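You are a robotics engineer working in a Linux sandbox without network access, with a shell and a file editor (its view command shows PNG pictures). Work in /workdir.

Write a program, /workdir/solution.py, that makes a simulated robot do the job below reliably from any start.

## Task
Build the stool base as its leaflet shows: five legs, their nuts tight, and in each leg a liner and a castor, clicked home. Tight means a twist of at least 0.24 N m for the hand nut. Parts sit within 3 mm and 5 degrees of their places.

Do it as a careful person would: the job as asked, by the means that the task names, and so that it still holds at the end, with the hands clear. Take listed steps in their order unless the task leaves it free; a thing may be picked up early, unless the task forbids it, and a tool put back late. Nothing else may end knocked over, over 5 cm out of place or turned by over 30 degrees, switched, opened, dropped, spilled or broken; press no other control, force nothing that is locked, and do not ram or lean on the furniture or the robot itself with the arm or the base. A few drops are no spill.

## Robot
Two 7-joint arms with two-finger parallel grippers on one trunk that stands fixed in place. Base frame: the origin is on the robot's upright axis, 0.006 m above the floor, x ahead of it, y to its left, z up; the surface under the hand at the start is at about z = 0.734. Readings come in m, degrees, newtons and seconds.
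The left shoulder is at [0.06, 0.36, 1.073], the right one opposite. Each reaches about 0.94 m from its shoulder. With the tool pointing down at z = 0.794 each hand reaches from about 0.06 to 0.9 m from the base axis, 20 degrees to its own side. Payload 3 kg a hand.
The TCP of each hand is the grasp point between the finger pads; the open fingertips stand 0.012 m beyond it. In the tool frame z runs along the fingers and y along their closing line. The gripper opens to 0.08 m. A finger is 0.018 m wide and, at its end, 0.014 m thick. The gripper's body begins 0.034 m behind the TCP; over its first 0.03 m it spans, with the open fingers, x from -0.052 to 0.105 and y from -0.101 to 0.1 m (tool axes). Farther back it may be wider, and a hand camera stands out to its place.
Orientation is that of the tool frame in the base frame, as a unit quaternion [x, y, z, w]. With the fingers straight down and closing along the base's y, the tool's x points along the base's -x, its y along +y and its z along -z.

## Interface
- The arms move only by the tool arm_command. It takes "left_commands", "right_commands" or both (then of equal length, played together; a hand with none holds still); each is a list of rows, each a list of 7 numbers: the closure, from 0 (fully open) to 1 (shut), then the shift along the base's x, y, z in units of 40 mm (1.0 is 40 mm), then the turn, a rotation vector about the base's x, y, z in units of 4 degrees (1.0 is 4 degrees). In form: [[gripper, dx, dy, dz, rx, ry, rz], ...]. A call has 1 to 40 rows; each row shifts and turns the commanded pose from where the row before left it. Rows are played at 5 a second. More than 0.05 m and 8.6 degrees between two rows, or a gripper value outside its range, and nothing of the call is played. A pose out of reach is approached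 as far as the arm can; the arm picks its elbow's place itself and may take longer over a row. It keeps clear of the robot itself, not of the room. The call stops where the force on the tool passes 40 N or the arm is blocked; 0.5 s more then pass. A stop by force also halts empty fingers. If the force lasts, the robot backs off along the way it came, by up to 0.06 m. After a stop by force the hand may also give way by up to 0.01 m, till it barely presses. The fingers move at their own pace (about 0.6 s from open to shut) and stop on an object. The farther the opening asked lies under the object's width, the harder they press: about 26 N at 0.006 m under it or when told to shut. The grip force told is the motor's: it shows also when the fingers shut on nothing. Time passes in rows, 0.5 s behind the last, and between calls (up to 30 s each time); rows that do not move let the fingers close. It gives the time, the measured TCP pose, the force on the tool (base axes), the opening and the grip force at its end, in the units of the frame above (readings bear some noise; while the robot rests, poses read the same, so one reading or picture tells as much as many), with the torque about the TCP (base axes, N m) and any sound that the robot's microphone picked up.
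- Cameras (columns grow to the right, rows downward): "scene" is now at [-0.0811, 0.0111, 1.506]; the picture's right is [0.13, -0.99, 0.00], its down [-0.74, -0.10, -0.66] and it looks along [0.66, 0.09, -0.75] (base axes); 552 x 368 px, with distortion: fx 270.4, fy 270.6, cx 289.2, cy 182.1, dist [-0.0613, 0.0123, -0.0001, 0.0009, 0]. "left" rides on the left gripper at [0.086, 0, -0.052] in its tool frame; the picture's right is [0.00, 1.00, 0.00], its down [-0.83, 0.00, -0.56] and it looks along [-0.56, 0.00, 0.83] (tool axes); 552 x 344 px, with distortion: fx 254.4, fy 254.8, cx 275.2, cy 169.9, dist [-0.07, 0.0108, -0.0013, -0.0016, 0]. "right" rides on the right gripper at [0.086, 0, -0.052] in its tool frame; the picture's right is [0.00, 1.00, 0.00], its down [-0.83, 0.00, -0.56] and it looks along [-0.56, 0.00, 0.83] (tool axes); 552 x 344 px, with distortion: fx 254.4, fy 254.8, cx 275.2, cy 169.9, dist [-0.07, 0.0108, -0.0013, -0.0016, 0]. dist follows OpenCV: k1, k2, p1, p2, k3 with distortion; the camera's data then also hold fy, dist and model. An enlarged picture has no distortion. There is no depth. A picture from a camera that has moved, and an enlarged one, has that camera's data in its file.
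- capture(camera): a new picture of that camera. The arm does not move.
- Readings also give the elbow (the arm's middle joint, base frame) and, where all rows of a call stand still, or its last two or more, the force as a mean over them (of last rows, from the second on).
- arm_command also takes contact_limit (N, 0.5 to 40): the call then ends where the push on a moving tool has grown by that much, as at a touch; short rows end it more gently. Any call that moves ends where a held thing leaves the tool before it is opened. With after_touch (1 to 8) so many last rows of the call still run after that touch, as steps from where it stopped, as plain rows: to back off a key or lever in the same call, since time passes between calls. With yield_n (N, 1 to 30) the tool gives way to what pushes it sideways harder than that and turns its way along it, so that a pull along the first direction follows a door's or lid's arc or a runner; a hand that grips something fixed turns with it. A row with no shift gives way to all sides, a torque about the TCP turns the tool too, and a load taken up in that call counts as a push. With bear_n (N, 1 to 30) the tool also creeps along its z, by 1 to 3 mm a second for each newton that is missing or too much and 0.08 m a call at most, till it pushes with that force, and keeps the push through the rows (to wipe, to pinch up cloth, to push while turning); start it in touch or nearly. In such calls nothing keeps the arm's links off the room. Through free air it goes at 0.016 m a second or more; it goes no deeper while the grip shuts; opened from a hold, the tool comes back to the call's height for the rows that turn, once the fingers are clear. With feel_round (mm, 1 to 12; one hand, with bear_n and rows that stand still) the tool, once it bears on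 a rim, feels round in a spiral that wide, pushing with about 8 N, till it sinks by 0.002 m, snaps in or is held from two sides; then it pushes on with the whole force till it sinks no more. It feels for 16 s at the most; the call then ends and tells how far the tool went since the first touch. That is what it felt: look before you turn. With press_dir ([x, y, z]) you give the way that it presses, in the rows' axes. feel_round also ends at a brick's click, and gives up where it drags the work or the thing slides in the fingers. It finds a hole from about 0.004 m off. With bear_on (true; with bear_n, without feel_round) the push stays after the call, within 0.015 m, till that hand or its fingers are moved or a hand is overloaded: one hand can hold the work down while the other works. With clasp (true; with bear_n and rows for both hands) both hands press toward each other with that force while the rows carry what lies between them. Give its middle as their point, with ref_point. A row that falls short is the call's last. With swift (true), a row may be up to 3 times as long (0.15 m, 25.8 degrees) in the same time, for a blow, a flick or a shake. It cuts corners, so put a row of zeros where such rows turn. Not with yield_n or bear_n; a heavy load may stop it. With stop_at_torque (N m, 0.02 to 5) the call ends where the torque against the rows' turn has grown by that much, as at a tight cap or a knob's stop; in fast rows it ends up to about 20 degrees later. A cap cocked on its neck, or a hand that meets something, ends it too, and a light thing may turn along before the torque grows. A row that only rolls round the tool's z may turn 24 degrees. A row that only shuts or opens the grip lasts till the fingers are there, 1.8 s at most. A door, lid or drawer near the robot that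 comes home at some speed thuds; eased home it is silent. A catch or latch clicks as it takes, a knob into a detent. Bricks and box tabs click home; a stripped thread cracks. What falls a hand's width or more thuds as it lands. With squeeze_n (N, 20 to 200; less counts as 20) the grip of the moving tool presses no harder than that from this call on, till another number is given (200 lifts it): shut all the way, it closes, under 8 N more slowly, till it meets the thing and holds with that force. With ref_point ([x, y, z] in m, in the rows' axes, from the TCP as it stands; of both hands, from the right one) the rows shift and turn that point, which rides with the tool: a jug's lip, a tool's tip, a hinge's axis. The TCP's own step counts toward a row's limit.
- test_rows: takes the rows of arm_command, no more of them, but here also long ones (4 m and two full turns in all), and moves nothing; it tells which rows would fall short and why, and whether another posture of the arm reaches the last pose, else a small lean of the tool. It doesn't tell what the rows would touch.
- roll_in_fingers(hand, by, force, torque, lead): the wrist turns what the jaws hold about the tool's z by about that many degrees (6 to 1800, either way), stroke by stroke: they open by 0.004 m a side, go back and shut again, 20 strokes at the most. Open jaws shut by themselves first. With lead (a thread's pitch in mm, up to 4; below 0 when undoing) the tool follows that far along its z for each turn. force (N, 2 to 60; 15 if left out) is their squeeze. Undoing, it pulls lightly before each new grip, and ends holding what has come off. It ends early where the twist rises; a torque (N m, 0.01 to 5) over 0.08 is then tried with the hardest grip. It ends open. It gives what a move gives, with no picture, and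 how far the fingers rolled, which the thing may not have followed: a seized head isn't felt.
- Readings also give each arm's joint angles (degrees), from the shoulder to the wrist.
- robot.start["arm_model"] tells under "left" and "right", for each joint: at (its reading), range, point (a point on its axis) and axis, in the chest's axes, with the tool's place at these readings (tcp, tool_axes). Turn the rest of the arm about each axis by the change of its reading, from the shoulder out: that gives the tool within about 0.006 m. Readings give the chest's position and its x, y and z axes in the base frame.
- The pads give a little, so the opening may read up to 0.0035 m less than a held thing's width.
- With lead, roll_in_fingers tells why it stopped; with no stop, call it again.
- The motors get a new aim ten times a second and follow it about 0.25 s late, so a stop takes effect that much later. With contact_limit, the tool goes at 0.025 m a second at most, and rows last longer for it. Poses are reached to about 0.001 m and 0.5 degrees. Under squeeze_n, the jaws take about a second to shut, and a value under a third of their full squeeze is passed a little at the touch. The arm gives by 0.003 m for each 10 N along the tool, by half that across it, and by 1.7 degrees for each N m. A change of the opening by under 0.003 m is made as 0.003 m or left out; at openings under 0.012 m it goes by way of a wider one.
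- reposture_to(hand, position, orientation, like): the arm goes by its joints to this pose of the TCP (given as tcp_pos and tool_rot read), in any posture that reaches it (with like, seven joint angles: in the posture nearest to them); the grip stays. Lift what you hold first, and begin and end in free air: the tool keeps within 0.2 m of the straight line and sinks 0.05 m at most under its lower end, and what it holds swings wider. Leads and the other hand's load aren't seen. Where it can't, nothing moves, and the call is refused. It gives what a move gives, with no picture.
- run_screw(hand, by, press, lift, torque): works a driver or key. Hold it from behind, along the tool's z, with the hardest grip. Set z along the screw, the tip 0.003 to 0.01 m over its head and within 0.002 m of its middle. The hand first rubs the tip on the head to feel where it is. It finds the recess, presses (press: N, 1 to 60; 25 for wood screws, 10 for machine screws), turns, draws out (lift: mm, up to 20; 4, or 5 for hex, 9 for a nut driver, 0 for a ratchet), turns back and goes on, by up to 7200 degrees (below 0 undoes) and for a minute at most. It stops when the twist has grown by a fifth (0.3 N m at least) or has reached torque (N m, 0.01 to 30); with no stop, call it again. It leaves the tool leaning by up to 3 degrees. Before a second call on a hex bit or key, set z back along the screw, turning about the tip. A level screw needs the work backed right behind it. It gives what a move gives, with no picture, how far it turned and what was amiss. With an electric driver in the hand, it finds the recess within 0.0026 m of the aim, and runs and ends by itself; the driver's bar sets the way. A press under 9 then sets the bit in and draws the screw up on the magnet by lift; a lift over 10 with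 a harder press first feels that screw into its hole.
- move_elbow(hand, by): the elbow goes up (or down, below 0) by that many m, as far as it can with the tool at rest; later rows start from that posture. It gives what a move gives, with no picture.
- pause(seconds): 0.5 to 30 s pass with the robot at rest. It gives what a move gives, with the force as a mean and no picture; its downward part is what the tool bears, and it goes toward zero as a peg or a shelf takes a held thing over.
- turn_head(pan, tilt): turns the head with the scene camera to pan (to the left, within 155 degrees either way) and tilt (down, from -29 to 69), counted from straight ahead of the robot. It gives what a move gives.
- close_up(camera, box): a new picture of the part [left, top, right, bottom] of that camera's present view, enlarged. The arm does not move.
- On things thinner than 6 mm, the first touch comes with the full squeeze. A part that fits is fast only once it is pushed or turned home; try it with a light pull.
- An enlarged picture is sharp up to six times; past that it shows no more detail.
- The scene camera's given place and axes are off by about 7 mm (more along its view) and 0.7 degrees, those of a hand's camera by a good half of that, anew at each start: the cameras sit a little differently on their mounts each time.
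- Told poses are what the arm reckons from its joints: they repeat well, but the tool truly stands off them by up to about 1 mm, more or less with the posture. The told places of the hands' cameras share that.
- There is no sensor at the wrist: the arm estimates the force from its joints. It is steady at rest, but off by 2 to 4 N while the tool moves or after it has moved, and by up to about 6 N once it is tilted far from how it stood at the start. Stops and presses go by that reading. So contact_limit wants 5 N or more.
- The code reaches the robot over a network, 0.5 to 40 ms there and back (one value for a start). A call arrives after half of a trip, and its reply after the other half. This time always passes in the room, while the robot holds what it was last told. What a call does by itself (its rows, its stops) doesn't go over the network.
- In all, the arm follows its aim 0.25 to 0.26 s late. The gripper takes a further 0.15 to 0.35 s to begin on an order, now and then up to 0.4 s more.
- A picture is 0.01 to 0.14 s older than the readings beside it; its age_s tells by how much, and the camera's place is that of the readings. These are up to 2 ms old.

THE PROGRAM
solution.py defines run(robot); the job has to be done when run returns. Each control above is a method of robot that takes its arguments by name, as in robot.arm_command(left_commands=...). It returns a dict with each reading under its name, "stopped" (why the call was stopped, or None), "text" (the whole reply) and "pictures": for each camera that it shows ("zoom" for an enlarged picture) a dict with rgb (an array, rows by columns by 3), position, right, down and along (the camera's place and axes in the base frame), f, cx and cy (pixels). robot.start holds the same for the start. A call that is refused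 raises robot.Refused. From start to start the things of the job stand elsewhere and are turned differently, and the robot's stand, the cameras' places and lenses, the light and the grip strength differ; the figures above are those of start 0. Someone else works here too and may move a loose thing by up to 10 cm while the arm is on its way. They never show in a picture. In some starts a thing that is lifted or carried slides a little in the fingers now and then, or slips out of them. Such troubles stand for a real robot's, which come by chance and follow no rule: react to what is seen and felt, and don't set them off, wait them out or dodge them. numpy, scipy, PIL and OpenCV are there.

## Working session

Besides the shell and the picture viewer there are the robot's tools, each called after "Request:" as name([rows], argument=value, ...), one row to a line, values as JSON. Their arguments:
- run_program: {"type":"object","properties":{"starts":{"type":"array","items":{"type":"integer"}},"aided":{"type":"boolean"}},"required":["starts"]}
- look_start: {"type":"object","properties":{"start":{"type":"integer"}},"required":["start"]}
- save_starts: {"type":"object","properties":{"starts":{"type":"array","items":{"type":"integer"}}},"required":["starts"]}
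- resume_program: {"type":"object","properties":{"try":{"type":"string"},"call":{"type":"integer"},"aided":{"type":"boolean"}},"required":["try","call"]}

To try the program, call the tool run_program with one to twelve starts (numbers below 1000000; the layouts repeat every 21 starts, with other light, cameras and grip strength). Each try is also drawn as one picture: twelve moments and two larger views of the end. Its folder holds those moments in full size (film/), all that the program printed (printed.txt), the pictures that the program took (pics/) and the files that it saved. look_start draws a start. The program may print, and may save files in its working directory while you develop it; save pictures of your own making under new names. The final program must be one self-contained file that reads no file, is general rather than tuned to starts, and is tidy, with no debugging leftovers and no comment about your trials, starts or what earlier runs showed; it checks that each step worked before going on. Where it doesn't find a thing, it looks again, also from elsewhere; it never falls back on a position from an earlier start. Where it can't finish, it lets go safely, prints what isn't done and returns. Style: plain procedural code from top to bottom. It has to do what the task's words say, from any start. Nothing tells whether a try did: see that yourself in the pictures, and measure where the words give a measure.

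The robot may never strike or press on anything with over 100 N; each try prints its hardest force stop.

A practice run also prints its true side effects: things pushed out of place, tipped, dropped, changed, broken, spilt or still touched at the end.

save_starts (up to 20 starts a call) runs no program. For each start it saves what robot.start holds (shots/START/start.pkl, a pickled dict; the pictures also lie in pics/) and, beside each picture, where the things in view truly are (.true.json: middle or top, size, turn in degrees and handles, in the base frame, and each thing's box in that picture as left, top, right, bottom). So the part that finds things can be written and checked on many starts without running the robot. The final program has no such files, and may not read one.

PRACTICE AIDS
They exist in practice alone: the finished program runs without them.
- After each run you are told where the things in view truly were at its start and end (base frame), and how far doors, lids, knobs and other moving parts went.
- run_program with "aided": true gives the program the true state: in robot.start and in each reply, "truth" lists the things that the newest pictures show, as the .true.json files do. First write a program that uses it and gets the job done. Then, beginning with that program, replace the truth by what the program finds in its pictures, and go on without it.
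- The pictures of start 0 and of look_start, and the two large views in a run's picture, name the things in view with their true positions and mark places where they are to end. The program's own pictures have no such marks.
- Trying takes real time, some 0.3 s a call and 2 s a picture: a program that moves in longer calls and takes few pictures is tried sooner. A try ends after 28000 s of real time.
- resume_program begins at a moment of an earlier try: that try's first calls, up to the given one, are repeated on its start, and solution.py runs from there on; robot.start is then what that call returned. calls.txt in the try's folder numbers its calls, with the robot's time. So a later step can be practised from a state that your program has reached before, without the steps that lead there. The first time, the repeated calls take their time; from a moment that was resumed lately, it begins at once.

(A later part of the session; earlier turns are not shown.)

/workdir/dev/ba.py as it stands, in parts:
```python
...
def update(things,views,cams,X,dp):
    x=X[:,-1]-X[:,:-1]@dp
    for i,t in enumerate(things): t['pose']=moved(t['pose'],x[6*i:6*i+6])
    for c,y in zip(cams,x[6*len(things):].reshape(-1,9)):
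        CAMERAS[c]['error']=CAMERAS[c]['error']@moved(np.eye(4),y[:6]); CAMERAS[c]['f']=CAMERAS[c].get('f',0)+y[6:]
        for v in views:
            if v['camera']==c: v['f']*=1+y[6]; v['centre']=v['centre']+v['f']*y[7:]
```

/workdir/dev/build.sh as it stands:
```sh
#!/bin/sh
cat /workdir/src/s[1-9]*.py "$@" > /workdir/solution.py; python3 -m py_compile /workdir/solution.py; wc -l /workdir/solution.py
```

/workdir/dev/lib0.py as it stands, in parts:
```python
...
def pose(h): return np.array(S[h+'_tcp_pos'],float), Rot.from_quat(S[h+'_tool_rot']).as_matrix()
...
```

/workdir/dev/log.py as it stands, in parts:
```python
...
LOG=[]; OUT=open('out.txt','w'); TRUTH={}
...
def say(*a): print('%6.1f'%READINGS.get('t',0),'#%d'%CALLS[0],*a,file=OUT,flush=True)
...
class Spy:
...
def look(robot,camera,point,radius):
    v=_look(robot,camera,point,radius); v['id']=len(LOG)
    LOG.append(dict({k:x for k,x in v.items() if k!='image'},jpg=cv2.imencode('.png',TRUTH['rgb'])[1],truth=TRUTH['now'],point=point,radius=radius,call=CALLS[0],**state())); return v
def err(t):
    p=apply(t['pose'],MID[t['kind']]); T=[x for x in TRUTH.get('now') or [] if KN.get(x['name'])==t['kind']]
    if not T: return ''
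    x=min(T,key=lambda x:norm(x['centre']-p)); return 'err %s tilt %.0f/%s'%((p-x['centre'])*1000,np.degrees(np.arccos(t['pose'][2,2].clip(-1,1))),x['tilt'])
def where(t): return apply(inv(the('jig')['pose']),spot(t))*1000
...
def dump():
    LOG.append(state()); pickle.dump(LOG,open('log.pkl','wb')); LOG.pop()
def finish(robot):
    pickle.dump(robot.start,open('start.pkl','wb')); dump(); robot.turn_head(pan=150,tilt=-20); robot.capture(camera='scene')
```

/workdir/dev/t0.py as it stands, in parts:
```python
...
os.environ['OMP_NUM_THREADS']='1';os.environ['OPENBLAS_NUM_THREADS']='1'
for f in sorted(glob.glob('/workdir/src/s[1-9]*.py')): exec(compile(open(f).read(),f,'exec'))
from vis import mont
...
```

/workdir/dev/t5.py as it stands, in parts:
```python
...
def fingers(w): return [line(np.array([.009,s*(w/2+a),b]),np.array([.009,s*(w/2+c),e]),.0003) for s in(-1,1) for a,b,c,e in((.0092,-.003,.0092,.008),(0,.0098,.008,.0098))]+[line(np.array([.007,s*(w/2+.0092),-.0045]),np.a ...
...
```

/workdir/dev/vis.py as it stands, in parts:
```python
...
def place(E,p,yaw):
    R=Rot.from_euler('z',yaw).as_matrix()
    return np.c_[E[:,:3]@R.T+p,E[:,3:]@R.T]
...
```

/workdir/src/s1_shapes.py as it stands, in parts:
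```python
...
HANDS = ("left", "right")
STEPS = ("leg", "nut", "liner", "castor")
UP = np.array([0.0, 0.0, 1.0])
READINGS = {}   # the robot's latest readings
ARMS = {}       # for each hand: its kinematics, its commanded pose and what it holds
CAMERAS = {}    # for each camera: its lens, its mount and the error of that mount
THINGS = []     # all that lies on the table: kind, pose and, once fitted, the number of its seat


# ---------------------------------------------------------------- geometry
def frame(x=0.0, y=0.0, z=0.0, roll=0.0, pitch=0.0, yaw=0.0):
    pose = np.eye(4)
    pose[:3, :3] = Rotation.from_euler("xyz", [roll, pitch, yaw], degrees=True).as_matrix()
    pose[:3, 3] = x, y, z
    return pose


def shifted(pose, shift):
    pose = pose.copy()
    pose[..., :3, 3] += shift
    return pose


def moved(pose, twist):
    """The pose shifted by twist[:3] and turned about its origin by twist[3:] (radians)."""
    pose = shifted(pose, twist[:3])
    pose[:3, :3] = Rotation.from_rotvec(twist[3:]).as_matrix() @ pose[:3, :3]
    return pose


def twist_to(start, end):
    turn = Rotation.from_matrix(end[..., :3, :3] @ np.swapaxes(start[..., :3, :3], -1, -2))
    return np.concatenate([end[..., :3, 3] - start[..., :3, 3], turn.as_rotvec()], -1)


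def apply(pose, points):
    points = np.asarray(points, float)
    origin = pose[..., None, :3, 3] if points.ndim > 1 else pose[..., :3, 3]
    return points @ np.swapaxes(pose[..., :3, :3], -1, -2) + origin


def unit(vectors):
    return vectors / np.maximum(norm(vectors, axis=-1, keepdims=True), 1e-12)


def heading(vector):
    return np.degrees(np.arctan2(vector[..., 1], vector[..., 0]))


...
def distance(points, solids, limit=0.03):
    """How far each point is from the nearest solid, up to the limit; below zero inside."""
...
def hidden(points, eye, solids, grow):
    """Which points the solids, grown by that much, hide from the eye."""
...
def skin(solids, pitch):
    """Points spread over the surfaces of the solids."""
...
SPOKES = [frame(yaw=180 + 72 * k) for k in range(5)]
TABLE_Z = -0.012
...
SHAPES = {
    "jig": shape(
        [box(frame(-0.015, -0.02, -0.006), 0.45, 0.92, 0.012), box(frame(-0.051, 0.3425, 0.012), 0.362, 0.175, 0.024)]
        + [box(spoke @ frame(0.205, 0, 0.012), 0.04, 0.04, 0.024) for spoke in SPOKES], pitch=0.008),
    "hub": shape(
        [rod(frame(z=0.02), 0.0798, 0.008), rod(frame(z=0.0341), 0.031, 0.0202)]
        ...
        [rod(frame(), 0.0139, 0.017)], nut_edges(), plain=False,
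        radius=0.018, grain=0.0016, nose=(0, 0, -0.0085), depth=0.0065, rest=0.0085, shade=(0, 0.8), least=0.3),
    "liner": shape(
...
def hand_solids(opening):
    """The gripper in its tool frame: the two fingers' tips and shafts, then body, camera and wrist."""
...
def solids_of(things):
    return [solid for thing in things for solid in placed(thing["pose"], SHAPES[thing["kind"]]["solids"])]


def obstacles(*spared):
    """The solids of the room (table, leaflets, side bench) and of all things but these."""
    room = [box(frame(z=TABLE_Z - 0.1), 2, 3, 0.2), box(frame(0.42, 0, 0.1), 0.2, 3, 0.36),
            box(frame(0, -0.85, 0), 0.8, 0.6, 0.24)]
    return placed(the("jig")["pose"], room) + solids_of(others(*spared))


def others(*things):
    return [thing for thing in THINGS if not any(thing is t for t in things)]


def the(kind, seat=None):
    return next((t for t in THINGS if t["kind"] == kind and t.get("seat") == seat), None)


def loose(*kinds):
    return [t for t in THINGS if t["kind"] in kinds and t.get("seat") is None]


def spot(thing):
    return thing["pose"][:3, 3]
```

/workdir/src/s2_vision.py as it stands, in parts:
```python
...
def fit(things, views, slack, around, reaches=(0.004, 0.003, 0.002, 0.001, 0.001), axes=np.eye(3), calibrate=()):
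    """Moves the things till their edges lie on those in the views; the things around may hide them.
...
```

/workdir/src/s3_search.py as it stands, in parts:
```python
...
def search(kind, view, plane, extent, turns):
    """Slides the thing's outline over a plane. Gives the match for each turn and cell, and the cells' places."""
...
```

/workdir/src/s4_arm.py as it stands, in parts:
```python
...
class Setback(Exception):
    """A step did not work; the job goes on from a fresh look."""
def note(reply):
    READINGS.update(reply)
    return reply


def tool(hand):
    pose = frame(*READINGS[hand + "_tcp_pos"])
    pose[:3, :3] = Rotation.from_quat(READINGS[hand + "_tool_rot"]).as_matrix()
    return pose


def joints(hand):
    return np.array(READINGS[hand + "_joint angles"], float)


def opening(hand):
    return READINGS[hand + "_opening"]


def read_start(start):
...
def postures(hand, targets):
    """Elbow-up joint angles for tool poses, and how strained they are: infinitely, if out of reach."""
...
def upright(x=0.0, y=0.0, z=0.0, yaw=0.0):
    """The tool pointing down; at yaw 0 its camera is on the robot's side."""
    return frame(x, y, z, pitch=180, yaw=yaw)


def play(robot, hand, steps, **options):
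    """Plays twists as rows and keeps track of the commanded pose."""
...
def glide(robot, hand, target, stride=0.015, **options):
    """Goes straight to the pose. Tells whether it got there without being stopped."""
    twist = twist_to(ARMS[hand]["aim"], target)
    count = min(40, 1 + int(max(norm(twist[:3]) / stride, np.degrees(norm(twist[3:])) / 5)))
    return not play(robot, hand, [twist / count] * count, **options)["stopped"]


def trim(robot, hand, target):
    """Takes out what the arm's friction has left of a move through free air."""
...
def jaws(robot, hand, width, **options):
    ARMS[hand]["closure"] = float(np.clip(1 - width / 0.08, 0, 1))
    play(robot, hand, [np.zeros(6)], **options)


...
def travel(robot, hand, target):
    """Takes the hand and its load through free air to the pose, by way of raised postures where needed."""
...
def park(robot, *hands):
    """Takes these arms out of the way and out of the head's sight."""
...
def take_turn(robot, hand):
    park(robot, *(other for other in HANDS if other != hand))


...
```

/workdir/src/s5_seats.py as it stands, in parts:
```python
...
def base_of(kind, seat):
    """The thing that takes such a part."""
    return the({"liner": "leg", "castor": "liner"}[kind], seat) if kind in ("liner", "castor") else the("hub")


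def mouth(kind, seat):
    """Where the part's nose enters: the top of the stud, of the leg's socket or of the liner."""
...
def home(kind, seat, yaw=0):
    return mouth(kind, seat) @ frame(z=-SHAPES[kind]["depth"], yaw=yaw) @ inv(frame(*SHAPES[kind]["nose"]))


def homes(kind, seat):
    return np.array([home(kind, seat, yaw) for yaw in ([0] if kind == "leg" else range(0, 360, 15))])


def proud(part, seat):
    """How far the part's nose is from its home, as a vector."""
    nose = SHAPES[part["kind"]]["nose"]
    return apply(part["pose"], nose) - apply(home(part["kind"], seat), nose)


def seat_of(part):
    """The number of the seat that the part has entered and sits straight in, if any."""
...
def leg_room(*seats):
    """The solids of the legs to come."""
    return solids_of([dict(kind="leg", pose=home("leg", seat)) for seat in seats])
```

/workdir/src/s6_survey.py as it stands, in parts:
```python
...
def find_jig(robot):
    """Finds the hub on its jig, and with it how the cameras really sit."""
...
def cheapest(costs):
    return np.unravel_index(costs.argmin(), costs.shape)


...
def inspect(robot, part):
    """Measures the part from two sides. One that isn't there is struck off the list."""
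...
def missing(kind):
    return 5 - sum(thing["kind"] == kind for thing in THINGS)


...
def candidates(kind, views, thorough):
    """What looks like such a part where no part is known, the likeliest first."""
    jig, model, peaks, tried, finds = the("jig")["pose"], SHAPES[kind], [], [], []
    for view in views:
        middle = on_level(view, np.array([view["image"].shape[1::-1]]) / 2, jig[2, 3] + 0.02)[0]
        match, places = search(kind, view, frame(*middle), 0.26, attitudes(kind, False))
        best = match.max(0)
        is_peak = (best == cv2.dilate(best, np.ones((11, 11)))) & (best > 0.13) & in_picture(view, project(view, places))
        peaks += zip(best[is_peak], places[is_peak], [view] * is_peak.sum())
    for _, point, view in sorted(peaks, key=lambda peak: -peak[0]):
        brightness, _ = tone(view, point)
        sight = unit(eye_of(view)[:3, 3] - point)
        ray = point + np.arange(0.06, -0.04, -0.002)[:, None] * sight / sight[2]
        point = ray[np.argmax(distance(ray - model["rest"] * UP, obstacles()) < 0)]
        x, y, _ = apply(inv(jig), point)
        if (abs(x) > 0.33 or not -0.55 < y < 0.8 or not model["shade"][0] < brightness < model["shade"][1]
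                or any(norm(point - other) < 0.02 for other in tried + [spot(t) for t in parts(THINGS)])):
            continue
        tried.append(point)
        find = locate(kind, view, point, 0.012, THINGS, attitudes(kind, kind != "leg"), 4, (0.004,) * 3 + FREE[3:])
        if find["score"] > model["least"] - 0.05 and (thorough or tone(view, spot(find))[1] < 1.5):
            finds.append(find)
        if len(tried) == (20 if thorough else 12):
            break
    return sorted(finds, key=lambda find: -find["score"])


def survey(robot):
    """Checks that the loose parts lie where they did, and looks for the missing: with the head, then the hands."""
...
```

```bash
cd /workdir && cat > src/s7_plan.py <<'E'


# ---------------------------------------------------------------- planning the grasps

# Ways to come at a grip: turned about the tool's x (the closing fingers set the part right), with a gap, at a cost.
APPROACHES = [(frame(), 0.006, 0), (frame(), 0.0025, 1.5), (frame(roll=15), 0.006, 3), (frame(roll=-15), 0.006, 3)]


def tips_at(place, tilt):
    """The frame of a grip that leans by tilt and whose fingers end at the place."""
    side = np.copysign(0.009, tilt)
    return place @ frame(side * (1 - abs(tilt) / 45) ** 2, pitch=tilt) @ frame(-side, 0, 0.012)


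def grip_frames(kind):
    """Where the part can be gripped: frames (y across the fingers, z toward the wrist), widths and costs."""
    if kind == "leg":
        return [(tips_at(frame(x, 0, -0.009), tilt), 0.032, (x / 0.04) ** 2)
                for x in np.linspace(-0.06, 0.045, 8) for tilt in range(-50, 51, 10)]
    if kind == "castor":
        faces = [(frame(x, pitch=pitch) @ frame(z=back), 0.0448, 80 * back)
                 for x, back in ((-0.013, 0), (0, 0), (0, 0.012)) for pitch in range(0, 360, 10)]
        leans = [(0, quarter + lean) for quarter in range(0, 360, 90) for lean in (30, 38, 45, 52, 60)]
        leans += [(side * 0.0157, side * lean) for side in (-1, 1) for lean in range(0, 181, 15)]
        return faces + [(frame(y=y, pitch=pitch) @ frame(pitch=lean, yaw=90), 0.05, 0.3)
                        for y, lean in leans for pitch in range(0, 180, 15)]
    bottom, width, yaws = ((0.0065, 0.0303, np.arange(22.5, 360, 45)) if kind == "nut"
                           else (0.0026, 0.0255, range(0, 360, 15)))
    ends = [(tips_at(frame(roll=roll, yaw=yaw) @ frame(z=-bottom), tilt), width, 0)
            for roll in (0, 180) for yaw in yaws for tilt in (0, 10, 20, 30, 38, 45, 52)]
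    return ends + [(frame(pitch=tilt, yaw=yaw) @ frame(z=0.005), width, 0) for yaw in yaws for tilt in (70, 90, 110)]


@lru_cache(maxsize=None)
def grips(kind):
    """The tool's poses in the part's frame, the widths, and the costs of carrying and of fitting the part so."""
    model = SHAPES[kind]
    found = [(place @ upright(yaw=yaw), width, cost) for place, width, cost in grip_frames(kind) for yaw in (0, 180)]
    poses, widths, costs = (np.array(column) for column in zip(*found))
    for width in set(widths):
        same = np.flatnonzero(widths == width)
        gaps = distance(apply(inv(poses[same]), skin(model["solids"], 0.005)), hand_solids(width + 0.008)).min(1)
        costs[same[gaps < 0.002]] = np.inf
    poses, widths, costs = poses[costs < np.inf], widths[costs < np.inf], costs[costs < np.inf]
    fitting = np.zeros(len(poses))
    if kind == "castor":
        eyes = poses @ CAMERAS["left"]["mount"]
        sight = apply(inv(eyes), model["nose"])
        unseen = hidden(eyes[:, :3, 3], np.array(model["nose"]), model["solids"][:4], 0)
        fitting = 100 * norm((poses[:, :3, 3] - model["nose"])[:, :2], axis=1)
        fitting += 5 * (unseen | (np.abs(sight[:, 1]) > 0.55 * sight[:, 2]))
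    return poses, widths, costs, fitting


def way_out(pose):
    """The steepest way off a part that passes between the open fingers."""
    closing = pose[..., :3, 1]
    return unit(UP - closing * closing[..., 2:])


def stand_off(pose):
    return shifted(pose, 0.045 * way_out(pose) - 0.04 * pose[..., :3, 2])


@lru_cache(maxsize=None)
def hand_skin(width):
    solids = hand_solids(width)
    return skin(solids[:2], 0.005), skin(solids[2:4], 0.007), skin(solids[4:9], 0.016), skin(solids[9:], 0.03)


def effort(poses, widths, solids):
    """What it costs each hand to work at these tool poses: infinitely much where it can't."""
    shape, widths, poses = poses.shape[:-2], np.broadcast_to(widths, poses.shape[:-2]).ravel(), poses.reshape(-1, 4, 4)
    lean, slant = np.degrees(np.arccos(-poses[:, 2, 2].clip(-1, 1))), np.abs(poses[:, 2, 1])
    costs = np.tile(np.where((lean < 62) & (slant < 0.55), (lean / 50) ** 2 + 2 * slant, np.inf), (2, 1))
    for failed in FAILED:
        costs += 2 * np.exp(-(norm((poses - failed)[:, :3] * (1.5, 1.5, 1.5, 30), axis=(1, 2))) ** 2)
    for (side, hand), targets in product(enumerate(HANDS), (poses, stand_off(poses))):
        costs[side, norm(targets[:, :3, 3] - ARMS[hand]["point"][0], axis=1) > 1.02] = np.inf
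        open_ = costs[side] < np.inf
        if open_.any():
            costs[side, open_] += postures(hand, targets[open_])[1] / 2
    for width in set(widths):
        for points, (least, ample) in zip(hand_skin(width), ((-0.0005, 0.001), (0.001, 0.006), *[(0.007, 0.02)] * 2)):
            open_ = (costs.min(0) < np.inf) & (widths == width)
            if open_.any():
                gaps = distance(apply(poses[open_], points), solids, ample).min(1)
                costs[:, open_] += np.where(gaps < least, np.inf, (ample - gaps) / (ample - least))
    return costs.reshape(2, *shape)


def picking(part):
    """For each hand and grip: the cost of picking the part up, and the best approach."""
    poses, widths, costs, _ = grips(part["kind"])
    solids = obstacles(part)
    ways = np.array([effort(part["pose"] @ poses @ turn, widths + 2 * gap, solids) + costs + extra
                     for turn, gap, extra in APPROACHES[:4 if part["kind"] in ("leg", "castor") else 2]])
    return ways.min(0), ways.argmin(0)


def setting(part, goals, wanted):
    """For each hand, goal and wanted grip: the cost of having the part there."""
    poses, widths, _, _ = grips(part["kind"])
    costs = np.full((2, len(goals), len(poses)), np.inf)
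    costs[..., wanted] = effort(goals[:, None] @ poses[wanted], widths[wanted] + 0.012, obstacles(part))
    return costs


def resting_places(part):
    """Free spots where the part is in no leg's way. For each, the poses in which it may lie there."""
    jig, kind = the("jig"), part["kind"]
    rests = {"leg": [frame(z=0.012)], "nut": [frame(z=0.0085)], "liner": [frame(z=0.02), frame(z=0.013, pitch=90)],
             "castor": [frame(z=0.0224, roll=90), frame(z=0.0224, roll=-90)]}[kind]
    grid = [*product(np.arange(-0.19, 0.15, 0.015), np.arange(-0.4, 0.22, 0.015), [0]),
            *product(np.arange(-0.22, -0.13, 0.02), np.arange(0.52, 0.68, 0.02), [TABLE_Z])]
    points = apply(jig["pose"], grid)
    solids = solids_of([jig])[1:] + solids_of(others(part, jig)) + leg_room(*range(5))
    room = distance(points + 0.024 * UP, solids, 0.09)
    room -= 0.03 * norm(points - spot(jig) + (0.15, 0, 0), axis=1)
    body, places = skin(SHAPES[kind]["solids"], 0.01), []
    while room.max() > 0.03 and len(places) < 8:
        point = points[room.argmax()]
        room[norm(points - point, axis=1) < 0.11] = 0
        poses = np.array([frame(*point, yaw=yaw) @ rest for rest in rests for yaw in range(0, 360, 30)])
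        places.append(poses[distance(apply(poses, body), solids).min(1) > 0.014])
    return [poses for poses in places if len(poses)]


def plan_direct(part, seat, picks):
    """The cheapest way to take the part to its seat in one go."""
    costs = picks + setting(part, homes(part["kind"], seat), picks.min(0) < np.inf).min(1) + grips(part["kind"])[3]
    side, grip = cheapest(costs)
    return dict(cost=costs.min(), side=side, grip=grip, seat=seat)


def plan_halt(part, picks, finishes, seats):
    """The cheapest halt, on a free spot or in one of these seats, from which a finishing grip can be had."""
    kind, best = part["kind"], dict(cost=np.inf)
    wanted = (picks.min(0) < picks.min() + 3) | (finishes.min(0) < finishes.min() + 3)
    for seat, goals in [(None, poses) for poses in resting_places(part)] + [(s, homes(kind, s)[::2]) for s in seats]:
        there = setting(part, goals, wanted)
        first = there + picks[:, None] + (0 if seat is None else 1 + grips(kind)[3])
        costs = 1.5 + first + (there + finishes[:, None]).min((0, 2)).clip(None, 20)[:, None]
        side, goal, grip = cheapest(costs)
        if costs.min() < best["cost"]:
            best = dict(cost=costs.min(), side=side, grip=grip, seat=seat, goals=goals[goal:goal + 1])
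    return best


def in_the_way(seat, margin):
    return [part for part in loose(*STEPS)
            if distance(skin(solids_of([part]), 0.005) + 0.01 * UP, leg_room(seat), 0.05).min() < margin]


def plan(kind, seat, margin):
    """The next move toward having such a part in the seat. What lies within the margin of a leg's place goes first."""
    blockers = in_the_way(seat, margin) if kind == "leg" else []
    clearing = [part["kind"] for part in blockers] not in ([], ["leg"])
    moves, options = [], [(part, *picking(part)) for part in blockers or loose(kind)]
    options = sorted((option for option in options if option[1].min() < np.inf), key=lambda option: option[1].min())
    for halting, (part, picks, approaches) in product((True,) if clearing else (False, True), options):
        if halting and min([move["cost"] for move in moves], default=np.inf) < 7:
            break
        if halting:
            _, _, carrying, fitting = grips(part["kind"])
            finishes, spare = np.tile(carrying + fitting, (2, 1)), []
            if not clearing:
                finishes += setting(part, homes(kind, seat), fitting < np.inf).min(1)
                spare = [s for s in range(5) if kind in ("leg", "castor") and base_of(kind, s) and not the(kind, s)
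                         and s != seat and not (kind == "leg" and in_the_way(s, margin))]
            move = plan_halt(part, picks, finishes, spare) if finishes.min() < np.inf else dict(cost=np.inf)
        else:
            move = plan_direct(part, seat, picks)
        if move["cost"] < np.inf:
            moves.append(dict(move, part=part, approach=APPROACHES[approaches[move["side"], move["grip"]]]))
    if not moves:
        raise Setback(f"no way was found to bring a {kind} there")
    return min(moves, key=lambda move: move["cost"])
E
```

```text
(no output)
```

```bash
cd /workdir && cat > src/s8_skills.py <<'E'


# ---------------------------------------------------------------- handling the parts

def confirm(robot, hand, part):
    """Looks from where the hand is whether the part is where it should be, and refines its pose."""
    model, seen = SHAPES[part["kind"]], dict(part)
    fit([seen], [look(robot, hand, spot(part), model["radius"] + 0.008)], (0.001, 0.001, 0.0003, 0.2, 0.2, 1),
        others(part))
    part["sure"] = seen["score"] > 0.75 * model["least"] and norm(spot(seen) - spot(part)) < 0.004
    if part["sure"]:
        part["pose"] = seen["pose"]
    return part["sure"]


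def come_over(robot, hand, part, pose, width):
    """Brings the open hand over the part for a last look. Gives the tool pose corrected by that."""
    grip = inv(part["pose"]) @ pose
    take_turn(robot, hand)
    travel(robot, hand, stand_off(pose))
    jaws(robot, hand, width)
    if not confirm(robot, hand, part):
        raise Setback(f"the {part['kind']} is not where it was")
    return part["pose"] @ grip


def come_down(robot, hand, pose):
    glide(robot, hand, shifted(pose, 0.04 * way_out(pose)))
    if not glide(robot, hand, shifted(pose, 0.003 * way_out(pose)), 0.005, contact_limit=8):
        FAILED.append(pose)
        back_off(robot, hand)
        raise Setback("the hand met something on its way down")
    trim(robot, hand, shifted(pose, 0.003 * way_out(pose)))
    play(robot, hand, [np.r_[-0.003 * way_out(pose), 0, 0, 0]])


def back_off(robot, hand):
    pose = tool(hand)
    glide(robot, hand, shifted(pose, 0.045 * way_out(pose)), 0.01)
    glide(robot, hand, stand_off(pose))


def grasp(robot, hand, part, grip, approach):
    poses, widths, _, _ = grips(part["kind"])
    turn, gap, _ = approach
    pose = come_over(robot, hand, part, part["pose"] @ poses[grip] @ turn, widths[grip] + 2 * gap)
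    come_down(robot, hand, pose)
    jaws(robot, hand, 0, squeeze_n=200)
    if abs(opening(hand) - widths[grip]) > 0.005:
        FAILED.append(pose)
        part["sure"] = False
        jaws(robot, hand, widths[grip] + 2 * gap)
        back_off(robot, hand)
        raise Setback(f"the fingers did not get the {part['kind']}")
    ARMS[hand].update(load=part, hold=inv(poses[grip]), width=widths[grip], source=part["pose"])


def lift(robot, hand):
    pose, part = tool(hand), ARMS[hand]["load"]
    if not glide(robot, hand, shifted(pose, 0.045 * UP), 0.005, contact_limit=12):
        FAILED.append(pose)
        push(robot, hand, pose, 5)
        let_go(robot, hand)
        raise Setback(f"the {part['kind']} is caught")
    part["seat"] = None
    glide(robot, hand, stand_off(pose))


def let_go(robot, hand):
    """Opens the hand, backs off and sees where the part has come to rest."""
    arm = ARMS[hand]
    part, arm["load"] = arm["load"], None
    jaws(robot, hand, arm["width"] + 0.012)
    back_off(robot, hand)
    if confirm(robot, hand, part) and seat_of(part) is not None:
        part["seat"] = seat_of(part)
    else:
        inspect(robot, part)


def measure_hold(robot, hand):
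    """Finds how the part sits in the fingers. Gives by how much its nose had moved."""
    arm, pose = ARMS[hand], tool(hand)
    part, model = arm["load"], SHAPES[arm["load"]["kind"]]
    if opening(hand) < 0.008:
        THINGS[:], arm["load"] = others(part), None
        raise Setback(f"the {part['kind']} has slipped out of the fingers")
    view = look(robot, hand, spot(part), model["radius"] + 0.006)
    guesses = []
    for x, z, pitch in product((0, -0.005, 0.005), (0, -0.005, 0.005), (0, -10, 10)):
        guesses.append(dict(part, pose=pose @ frame(x, 0, z, pitch=pitch) @ arm["hold"]))
        fit(guesses[-1:], [view], (0.002, 0.001, 0.002, 2, 5, 2), [], axes=pose[:3, :3])
    best = max(guesses, key=evidence)
    best = guesses[0] if guesses[0]["score"] > best["score"] - 0.02 else best
    if best["score"] < 0.6 * model["least"]:
        raise Setback(f"the {part['kind']} sits wrong in the fingers")
    slip = norm(apply(best["pose"], model["nose"]) - apply(part["pose"], model["nose"]))
    part.update(best)
    arm["hold"] = inv(pose) @ part["pose"]
    return slip


def push(robot, hand, target, force):
    """Goes straight down toward the pose till the tool bears with that force, and eases off again.

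    The arm's give would push the tool outward, so the aim leans inward and yields to side forces.
    Gives how far the tool stayed short of the pose.
    """
    arm, rest = ARMS[hand], np.array(READINGS[hand + "_ft_force"])
    inward = unit(arm["point"][0, :2] - target[:2, 3])
    give = (tool(hand) - arm["aim"])[2, 3]
    for _ in range(40):
        load = READINGS[hand + "_ft_force"] - rest
        if load[2] > force or norm(load) > force + 5 or (tool(hand) - target)[2, 3] < -0.003:
            break
        growth = (tool(hand) - arm["aim"])[2, 3] - give
        give += growth
        aside = 0.35 * growth * inward * (load[2] > 2.5) + (load - load.clip(-2, 2))[:2] / 4000
        stride = np.clip((force - load[2]) / 2000, 0.001, 0.003)
        if play(robot, hand, [np.r_[aside, -stride, 0.5 * twist_to(tool(hand), target)[3:]]])["stopped"]:
            break
    short = (tool(hand) - target)[2, 3]
    glide(robot, hand, tool(hand), 0.008)
    return short


def put(robot, hand, goals, seat=None):
    """Takes the held part to the handiest of these poses. For a seat it aims by sight, and tries again if it misses."""
    arm = ARMS[hand]
    part, clicks = arm["load"], READINGS["clicks"]
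    kind, depth = part["kind"], 0 if seat is None else SHAPES[part["kind"]]["depth"]
    misses = [0 * UP] * 2 + [0.0013 * spoke[:3, 0] for spoke in SPOKES]
    for _ in range(10):
        poses = goals @ inv(arm["hold"])
        costs = effort(shifted(poses, 0.003 * UP), arm["width"] + 0.012, obstacles(part))[HANDS.index(hand)]
        if costs.min() == np.inf or not misses:
            break
        goal, views = goals[costs.argmin()], []
        travel(robot, hand, stand_off(shifted(poses[costs.argmin()], (depth - 0.01) * UP)))
        for heights in (0.03, 0.006), (0.003,):
            if measure_hold(robot, hand) > 0.005:
                glide(robot, hand, shifted(tool(hand), 0.02 * UP))
                break
            if seat is not None:
                change = sight_seat(robot, hand, kind, seat, views)
                goal, goals = change @ goal, change @ goals
            target = shifted(goal @ inv(arm["hold"]), misses[0])
            for height in heights:
                glide(robot, hand, shifted(target, (depth + height) * UP), 0.01)
        else:
            trim(robot, hand, shifted(target, (depth + 0.003) * UP))
            short = push(robot, hand, target, 28 if depth and kind in ("liner", "castor") else 6)
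            if seat is None or short < 0.6 * depth:
                part["fast"] = kind == "castor" and READINGS["clicks"] > clicks
                part["pose"] = shifted(goal, max(short, 0) * UP)
                let_go(robot, hand)
                return
            misses.pop(0)
            glide(robot, hand, shifted(tool(hand), (depth + 0.02 - short) * UP), 0.005)
    FAILED.append(poses[costs.argmin()])
    raise Setback(f"the {kind} could not be set in place")


def sight_seat(robot, hand, kind, seat, views):
    """Adds a view of the seat and fits its place anew. Gives the change."""
    base, before = base_of(kind, seat), mouth(kind, seat)
    views.append(look(robot, hand, before[:3, 3], 0.085 if base["kind"] == "hub" else 0.025))
    views[-1]["screens"] += solids_of([ARMS[hand]["load"]])
    seen = dict(base)
    fit([seen], views, (0.001, 0.001, 0.0003, 0.01, 0.01, 0.3), others(base, ARMS[hand]["load"]),
        (0.003, 0.002, 0.001, 0.001))
    if seen["score"] > 0.3:
        base["pose"] = seen["pose"]
    return mouth(kind, seat) @ inv(before)


def carry_out(robot, move):
    hand, part = HANDS[move["side"]], move["part"]
    grasp(robot, hand, part, move["grip"], move["approach"])
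    lift(robot, hand)
    put(robot, hand, move["goals"], move["seat"])


def handiest(poses, width, spared):
    """The hand and the one of these tool poses that cost least."""
    costs = effort(poses, width, obstacles(spared))
    if costs.min() == np.inf:
        raise Setback(f"no hand gets at the {spared['kind']}")
    side, best = cheapest(costs)
    return HANDS[side], poses[best]


def roll(robot, hand, angle, stride, **options):
    """Turns the tool about its own axis. Gives how far it got."""
    count, before = int(np.ceil(abs(angle) / stride)) or 1, joints(hand)[6]
    step = np.r_[0, 0, 0, np.radians(angle / count) * ARMS[hand]["aim"][:3, 2]]
    return joints(hand)[6] - before if play(robot, hand, [step] * count, **options)["stopped"] else angle


def tighten(robot, nut):
    """Spins the nut down with a light grip; then, with a firm one, it has to stand a slow twist of 0.35 N m."""
    middle = frame(*spot(nut), yaw=heading(nut["pose"][:3, 0]))
    poses = np.array([middle @ upright(z=0.006, yaw=yaw) for yaw in np.arange(22.5, 360, 45)])
    hand, _ = handiest(poses, 0.041, nut)
    wound_back = poses[np.abs(postures(hand, poses)[0][:, 6] + 180).argmin()]
    come_down(robot, hand, come_over(robot, hand, nut, wound_back, 0.041))
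    lowest, turned, snug = spot(the("hub"))[2] + 0.06, 0, False
    for _ in range(18):
        jaws(robot, hand, 0, squeeze_n=200 if snug else 20)
        if not snug:
            play(robot, hand, [np.r_[0, 0, np.clip(lowest - tool(hand)[2, 3], -0.001, 0), 0, 0, 0]])
        angle, stride = (15, 1.5) if snug else (270 - turned, 22.5)
        turned += roll(robot, hand, angle, stride, stop_at_torque=0.35 if snug else 0.25)
        resisted = "torque" in str(READINGS["stopped"])
        nut["fast"], snug = snug and resisted, resisted
        jaws(robot, hand, 0.041)
        if nut["fast"]:
            break
        turned += roll(robot, hand, -min(turned, 20) if snug else -turned, 22.5)
    nut["pose"] = frame(*tool(hand)[:2, 3], lowest - 0.006)
    back_off(robot, hand)
    inspect(robot, nut)
    nut["fast"] &= nut["seat"] is not None and proud(nut, nut["seat"])[2] < -0.006


def press_liner(robot, liner):
    """Presses the liner home with the shut fingers."""
    poses = np.array([tips_at(frame(*spot(liner) + 0.004 * UP, yaw=yaw), tilt) @ upright(yaw=side)
                      for yaw in range(0, 360, 15) for tilt in (0, 25, 35, 45, 52) for side in (0, 180)])
    hand, pose = handiest(poses, 0.0, liner)
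    pose = come_over(robot, hand, liner, pose, 0.04)
    jaws(robot, hand, 0)
    come_down(robot, hand, shifted(pose, 0.003 * UP))
    way = proud(liner, liner["seat"])[2] * UP
    short = push(robot, hand, shifted(pose, -way), 31)
    liner["pose"] = shifted(liner["pose"], max(short, 0) * UP - way)
    back_off(robot, hand)
    jaws(robot, hand, 0.04)
    if not confirm(robot, hand, liner):
        inspect(robot, liner)
    liner["fast"] = liner["seat"] is not None and proud(liner, liner["seat"])[2] < 0.002


def press_castor(robot, castor):
    """Grips the castor anew, as squarely over its stem as can be, and presses till it clicks."""
    picks, approaches = picking(castor)
    picks += 300 * norm((grips("castor")[0][:, :3, 3] - SHAPES["castor"]["nose"])[:, :2], axis=1)
    if picks.min() == np.inf:
        raise Setback("no hand gets at the castor")
    (side, grip), clicks = cheapest(picks), READINGS["clicks"]
    hand = HANDS[side]
    grasp(robot, hand, castor, grip, APPROACHES[approaches[side, grip]])
    goal = home("castor", castor["seat"], heading(castor["pose"][:3, 0]))
    push(robot, hand, goal @ inv(ARMS[hand]["hold"]), 31)
    castor.update(pose=goal, fast=READINGS["clicks"] > clicks)
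    if not castor["fast"]:
        FAILED.append(tool(hand))
    let_go(robot, hand)


def put_aside(robot, hand):
    """Frees the hand: the part goes on a free spot or back where it came from, or else down where it is."""
    arm = ARMS[hand]
    try:
        put(robot, hand, np.concatenate([*resting_places(arm["load"]), [arm["source"]]]))
    except Setback:
        if arm["load"]:
            glide(robot, hand, shifted(tool(hand), (spot(the("jig")) - tool(hand)[:3, 3]) * UP), 0.005, contact_limit=6)
            let_go(robot, hand)
E
cat > src/s9_run.py <<'E'


# ---------------------------------------------------------------- the job

ORDER = (2, 3, 4, 1, 0)   # the far seats first, so that nothing has to be reached over


def is_done(kind, seat):
    part = the(kind, seat)
    return part is not None and (kind == "leg" or part.get("fast", False))


def fill_seat(robot, kind, seat):
    """Brings such a part to the seat and makes it fast."""
    setbacks = 0
    for _ in range(12):
        try:
            for hand in HANDS:
                if ARMS[hand]["load"]:
                    put_aside(robot, hand)
            if is_done(kind, seat) or setbacks > 5:
                return
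            if not the("jig").get("sure") or missing(kind) and not loose(kind) and not the(kind, seat):
                survey(robot)
                the("jig")["sure"] = True
            if not the(kind, seat):
                carry_out(robot, plan(kind, seat, 0.008 + 0.006 * setbacks))
            elif not is_done(kind, seat):
                {"nut": tighten, "liner": press_liner, "castor": press_castor}[kind](robot, the(kind, seat))
        except Setback as setback:
            print(f"{kind} {seat + 1}: {setback}")
            setbacks += 1
            the("jig")["sure"] = False


def run(robot):
    read_start(robot.start)
    try:
        find_jig(robot)
    except Setback as setback:
        print(f"Nothing is done: {setback}.")
        return
    for step, kind in enumerate(STEPS):
        the("jig")["sure"] = False
        for seat in ORDER:
            if all(is_done(earlier, seat) for earlier in STEPS[:step]):
                fill_seat(robot, kind, seat)
    park(robot, *HANDS)
    undone = [f"{kind} {seat + 1}" for kind in STEPS for seat in range(5) if not is_done(kind, seat)]
    print("Not done: " + ", ".join(undone) if undone else "The stool base is built.")
E
python3 - <<'E'
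def sub(p,*pairs):
    p='/workdir/src/'+p; s=open(p).read()
    for a,b in pairs:
        assert s.count(a)==1,(p,a,s.count(a)); s=s.replace(a,b)
    open(p,'w').write(s)
open('/workdir/dev/ed.py','w').write('''import glob
def sub(*pairs):
    """replace unique text in whichever src/dev file has it"""
    for a,b in zip(pairs[::2],pairs[1::2]):
        hits=[p for p in glob.glob('/workdir/src/s*.py')+['/workdir/dev/log.py'] for _ in range(open(p).read().count(a))]
        assert len(hits)==1,(a,hits)
        s=open(hits[0]).read(); open(hits[0],'w').write(s.replace(a,b))
def fn(name,text):
    """replace a whole top-level function in src"""
    import re
    for p in glob.glob('/workdir/src/s*.py'):
        s=open(p).read(); m=re.search(r'^def '+name+r'\\(.*?(?=^\\n\\n\\S|\\Z)',s,re.S|re.M)
        if m:
            new=text.strip('\\n')+'\\n' if text else ''
            open(p,'w').write(s[:m.start()]+new+s[m.end()+(0 if text else 2):]); return
    raise KeyError(name)
''')
sub('s1_shapes.py',("the number of its seat\n","the number of its seat\nFAILED = []     # tool poses at which something went wrong; later plans shun them\n"))
sub('s4_arm.py',("""    READINGS.update(reply)
    return reply""",'''    """Keeps the readings, counts the clicks heard and lets what is held follow its hand."""
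    heard = [text for text in reply["text"].splitlines() if text.startswith("heard")]
    READINGS.update(reply, clicks=READINGS.get("clicks", 0) + any("snap" in text or "click" in text for text in heard))
    for hand, arm in ARMS.items():
        if arm.get("load"):
            arm["load"]["pose"] = tool(hand) @ arm["hold"]
    return reply'''))
sub('s6_survey.py',("abs(x) > 0.33","abs(x) > 0.31"))
sub('s1_shapes.py',("shade=(0, 0.8), least=0.3)","shade=(0, 0.8), least=0.42)"))
sub('s7_plan.py',('''    costs = picks + setting(part, homes(part["kind"], seat), picks.min(0) < np.inf).min(1) + grips(part["kind"])[3]
''','''    goals = homes(part["kind"], seat)
    costs = picks + setting(part, goals, picks.min(0) < np.inf).min(1) + grips(part["kind"])[3]
'''),("grip=grip, seat=seat)","grip=grip, seat=seat, goals=goals)"))
E
grep -h "heard" runs/01[01]*/printed.txt | cut -c1-250 | head -3
cat > dev/p1.py <<'E'
exec(open('t0.py').read())
def restore(d,i=-1):
    global L
    L=pickle.load(open(d+'/log.pkl','rb')); ARMS.clear(); read_start(pickle.load(open(d+'/start.pkl','rb'))); at(i); return L
def at(i):
    e=L[i]; THINGS[:]=[dict(t) for t in e['things']]; READINGS.update(e['readings'])
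    for c in CAMERAS: CAMERAS[c]['error']=e['errors'][c]
def vw(i):
    e=L[i]; rgb=cv2.imdecode(e['jpg'],1); return dict(e,rgb=rgb,image=cv2.GaussianBlur(rgb.astype(np.float32),(0,0),.9))
def where(p): return (apply(inv(the('jig')['pose']),p[:3,3])*1000).round()
def desc(T): return 'lean %.0f cam%+.1f slant %.0f'%(np.degrees(np.arccos(-T[2,2].clip(-1,1))),T[2,0],np.degrees(np.arcsin(T[2,1])))
def mock(verbose=True):
    out=[]
    for kind in STEPS:
        for seat in ORDER:
            for n in range(7):
                if the(kind,seat) or not base_of(kind,seat): break
                t=time.time()
                try: m=plan(kind,seat,.008)
                except Setback as e: out.append('FAIL %s%d'%(kind,seat)); verbose and print(out[-1]); break
                p=m['part']; G=grips(p['kind']); g=G[0][m['grip']]; c=effort(m['goals']@g,G[1][m['grip']]+.012,obstacles(p))[m['side']]; goal=m['goals'][c.argmin()]
                if verbose: print(kind,seat,p['kind'],where(p['pose']),HANDS[m['side']],'cost %.1f'%m['cost'],'grip',(g[:3,3]*1000).round(),'%.0f'%(G[1][m['grip']]*1000),m['approach'][2],desc(p['pose']@g),'->',m['seat'],where(goal),desc(goal@g),'%.1fs'%(time.time()-t))
                out.append('%s%s%s:%.0f'%(p['kind'][:2],HANDS[m['side']][0].upper(),'-' if m['seat'] is None else m['seat'],m['cost']))
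                p['pose']=goal; p['seat']=m['seat'] if m['seat']==seat else None
    return out
if __name__=='__main__' and sys.argv[0].endswith('p1.py'):
    restore(sys.argv[1]); J=the('jig')['pose']; THINGS[-1]['pose']=J@frame(.099,.278,.0325)
    print([len(grips(k)[0]) for k in STEPS]); mock()
E
cd dev; python3 p1.py ../runs/017_start42
```

```text
down 95.1 [ -63.7 -206.2   81.6] [-4.2, 4.7, 18.0] 0.0449 ['heard: snap']Traceback (most recent call last):
  File "/workdir/dev/p1.py", line 28, in <module>
    print([len(grips(k)[0]) for k in STEPS]); mock()
               ~~~~~^^^
  File "/workdir/src/s7_plan.py", line 43, in grips
    costs[same[gaps < 0.002]] = np.inf
    ~~~~~^^^^^^^^^^^^^^^^^^^^
OverflowError: cannot convert float infinity to integer
```

```bash
cd /workdir/dev; python3 -c "
from ed import *
sub('np.array(column) for','np.array(column, float) for')"; python3 p1.py ../runs/017_start42
```

```text
[115, 272, 816, 524]
leg 2 leg [-135. -362.   13.] left cost 0.1 grip [1. 0. 4.] 32 0 lean 10 cam-0.2 slant -0 -> 2 [109. -79.  36.] lean 10 cam-0.2 slant -0 2.3s
leg 3 castor [119. 107.  24.] left cost 3.8 grip [  0. -16.   0.] 50 0 lean 0 cam-0.0 slant -0 -> None [-140.  600.   10.] lean 0 cam-0.0 slant 0 7.3s
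leg 3 leg [-199. -362.   13.] left cost 0.0 grip [0. 0. 3.] 32 0 lean 0 cam-0.0 slant -0 -> 3 [109.  79.  36.] lean 0 cam+0.0 slant -0 1.8s
leg 4 leg [ 175. -350.   12.] right cost 1.1 grip [-29.   0.   4.] 32 0 lean 10 cam-0.2 slant -0 -> 4 [-42. 128.  36.] lean 10 cam-0.2 slant 0 1.2s
leg 1 leg [   6. -362.   13.] right cost 0.0 grip [0. 0. 3.] 32 0 lean 0 cam+0.0 slant 0 -> 1 [ -42. -129.   36.] lean 0 cam+0.0 slant 0 0.9s
leg 0 leg [ -64. -362.   12.] right cost 0.0 grip [0. 0. 3.] 32 0 lean 0 cam-0.0 slant 0 -> 0 [-135.   -0.   36.] lean 0 cam+0.0 slant -0 0.5s
nut 2 nut [-53. 278.  33.] left cost 0.0 grip [0. 0. 6.] 30 0 lean 0 cam+0.0 slant 0 -> 2 [ 45. -32.  62.] lean 0 cam+0.0 slant 0 3.5s
nut 3 nut [-129.  278.   33.] left cost 0.0 grip [0. 0. 6.] 30 0 lean 0 cam-0.0 slant -0 -> 3 [45. 32. 62.] lean 0 cam+0.0 slant -0 3.4s
nut 4 nut [ 23. 278.  33.] left cost 0.0 grip [0. 0. 6.] 30 0 lean 0 cam+0.0 slant 0 -> 4 [-17.  52.  62.] lean 0 cam-0.0 slant 0 2.6s
nut 1 nut [ 99. 278.  32.] left cost 0.0 grip [0. 0. 6.] 30 0 lean 0 cam+0.0 slant -0 -> 1 [-17. -52.  62.] lean 0 cam-0.0 slant -0 1.7s
nut 0 nut [-205.  278.   33.] left cost 0.1 grip [-1. -1.  7.] 30 0 lean 10 cam+0.2 slant 0 -> 0 [-55.  -0.  62.] lean 10 cam+0.2 slant -0 0.9s
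liner 2 liner [ 99. 337.  29.] left cost 0.9 grip [-1. -1. 12.] 26 0 lean 30 cam+0.5 slant 0 -> 2 [ 174. -126.   52.] lean 30 cam+0.5 slant 0 6.4s
liner 3 liner [ 23. 337.  29.] left cost 0.1 grip [ 1. -0. 11.] 26 0 lean 10 cam+0.2 slant 0 -> 3 [174. 126.  52.] lean 10 cam+0.2 slant 0 5.4s
liner 4 liner [-53. 337.  29.] left cost 0.0 grip [0. 0. 9.] 26 0 lean 0 cam+0.0 slant 0 -> 4 [-66. 204.  52.] lean 0 cam-0.0 slant 0 4.3s
liner 1 liner [-129.  337.   29.] left cost 0.1 grip [-1.  1. 11.] 26 0 lean 10 cam+0.2 slant 0 -> 1 [ -66. -205.   52.] lean 10 cam+0.2 slant 0 2.3s
liner 0 liner [-205.  337.   29.] left cost 0.2 grip [ 1.  1. 11.] 26 0 lean 10 cam+0.2 slant -0 -> 0 [-215.   -0.   52.] lean 10 cam+0.2 slant 0 0.9s
castor 2 castor [-190.  399.   55.] left cost 1.1 grip [-13.   0.   0.] 45 0 lean 30 cam-0.5 slant 0 -> 2 [ 162. -121.   87.] lean 30 cam-0.5 slant 0 3.1s
castor 3 castor [-140.  600.   10.] left cost 3.5 grip [0. 0. 0.] 50 0 lean 30 cam+0.5 slant -0 -> 3 [162. 122.  87.] lean 60 cam-0.9 slant 0 1.5s
castor 4 castor [-215.  170.   22.] left cost 4.2 grip [  0. -16.   0.] 50 0 lean 45 cam+0.7 slant -0 -> 4 [-67. 217.  87.] lean 45 cam-0.7 slant 0 1.4s
castor 1 castor [-77. 492.  12.] left cost 4.6 grip [0. 0. 0.] 50 0 lean 29 cam+0.5 slant -2 -> 1 [ -79. -206.   87.] lean 61 cam-0.8 slant -15 0.7s
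castor 0 castor [173. 330.  23.] left cost 6.6 grip [  0. -16.   0.] 50 0 lean 15 cam+0.3 slant 0 -> None [-190. -400.   22.] lean 15 cam+0.3 slant -0 4.5s
castor 0 castor [-190. -400.   22.] right cost 3.5 grip [0. 0. 0.] 50 0 lean 30 cam+0.5 slant -0 -> 0 [-204.    7.   87.] lean 60 cam-0.9 slant 0 0.8s
```

```bash
cd /workdir/dev; python3 - <<'E'
from ed import *
sub("(lean / 50) ** 2 + 2 * slant","(lean / 50) ** 1.3 + 2 * slant",
"""        costs[side, norm(targets[:, :3, 3] - ARMS[hand]["point"][0], axis=1) > 1.02] = np.inf
""","""        stretch = norm(targets[:, :3, 3] - ARMS[hand]["point"][0], axis=1)
        costs[side] += np.where(stretch < 1.02, np.maximum(stretch - 0.7, 0), np.inf)
""")
E
cat >> log.py <<'E'
def tw(t): return np.r_[t[:3]*1000,np.degrees(t[3:])]
def desc(T): return 'lean %.0f cam%+.1f slant %.0f'%(np.degrees(np.arccos(-T[2,2].clip(-1,1))),T[2,0],np.degrees(np.arcsin(T[2,1])))
_confirm=confirm
def confirm(robot,hand,part):
    p=part['pose']; r=_confirm(robot,hand,part); say('  confirm v%d'%(len(LOG)-1),part['kind'],r,'score %.2f'%LASTFIT[0]['score'],tw(twist_to(p,LASTFIT[0]['pose'])),err(part)); return r
LASTFIT=[None]; _fit=fit
def fit(things,*a,**k): _fit(things,*a,**k); LASTFIT[0]=things[0]
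_measure_hold=measure_hold
def measure_hold(robot,hand):
    h=ARMS[hand]['hold']; part=ARMS[hand]['load']; r=_measure_hold(robot,hand)
    say('  hold v%d'%(len(LOG)-1),'score %.2f n%d'%(part['score'],part['seen']),tw(twist_to(h,ARMS[hand]['hold'])),'open',opening(hand),err(part)); return r
_sight_seat=sight_seat
def sight_seat(robot,hand,kind,seat,views):
    m=mouth(kind,seat); r=_sight_seat(robot,hand,kind,seat,views); say('  sight v%d'%(len(LOG)-1),'score %.2f n%d'%(LASTFIT[0]['score'],LASTFIT[0]['seen']),tw(twist_to(m,mouth(kind,seat)))[[0,1,2,5]]); return r
TRACE=[]; _play=play
def play(robot,hand,steps,**k):
    r=_play(robot,hand,steps,**k); TRACE.append((tool(hand),np.r_[r[hand+'_ft_force'],r[hand+'_moment']],opening(hand))); return r
_push=push; PUSHES=[]
def push(robot,hand,target,force):
    f0=np.r_[READINGS[hand+'_ft_force'],READINGS[hand+'_moment']]; TRACE[:]=[(tool(hand),f0,opening(hand))]; r=_push(robot,hand,target,force)
    A=np.array([np.r_[tw(twist_to(target,t)),f-f0,o*1000] for t,f,o in TRACE]); PUSHES.append(A)
    say('  push p%d short %.1f'%(len(PUSHES)-1,r*1000),'from',A[0,:2],'end',A[-2,:6],'F',A[-2,6:9],'open',A[-2,-1].round(1),' '.join('%.0f:%.0f'%(a[2],a[8]) for a in A[1:-1] if a[8]>2.5)); return r
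_plan=plan
def plan(kind,seat,margin):
    t=time.time(); m=_plan(kind,seat,margin); p=m['part']; G=grips(p['kind']); g=G[0][m['grip']]
    say('PLAN',kind,seat,p['kind'],where(p).round(),HANDS[m['side']],'cost %.1f'%m['cost'],'grip',(g[:3,3]*1000).round(),'%.0f'%(G[1][m['grip']]*1000),m['approach'][2],desc(p['pose']@g),'->',m['seat'],desc(m['goals'][0]@g),'%.0fs'%(time.time()-t)); return m
_roll=roll
def roll(robot,hand,angle,stride,**k):
    r=_roll(robot,hand,angle,stride,**k)
    if angle>0: say('    roll %.0f of %.0f'%(r,angle),'q7',joints(hand)[6],READINGS[hand+'_ft_force'],READINGS[hand+'_moment'][2],opening(hand),str(READINGS['stopped'])[:40])
    return r
def print(*a): say('PRINT',*a); __builtins__['print'](*a) if isinstance(__builtins__,dict) else __builtins__.print(*a)
_fill_seat=fill_seat; T0=time.time(); LIMIT=3000
def fill_seat(robot,kind,seat):
    if time.time()-T0>LIMIT: raise TimeoutError('dev limit')
    _fill_seat(robot,kind,seat); say('DONE' if is_done(kind,seat) else 'UNDONE',kind,seat,'wall %.0f'%(time.time()-T0))
_run=run
def run(robot):
    robot=Spy(robot)
    try: _run(robot)
    except Exception: print(traceback.format_exc()[-600:])
    pickle.dump(PUSHES,open('push.pkl','wb')); finish(robot)
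E
cat > x3.py <<'E'
ORDER=(2,0); LIMIT=1500
E
sh build.sh log.py x3.py
```

```text
1523 /workdir/solution.py
```

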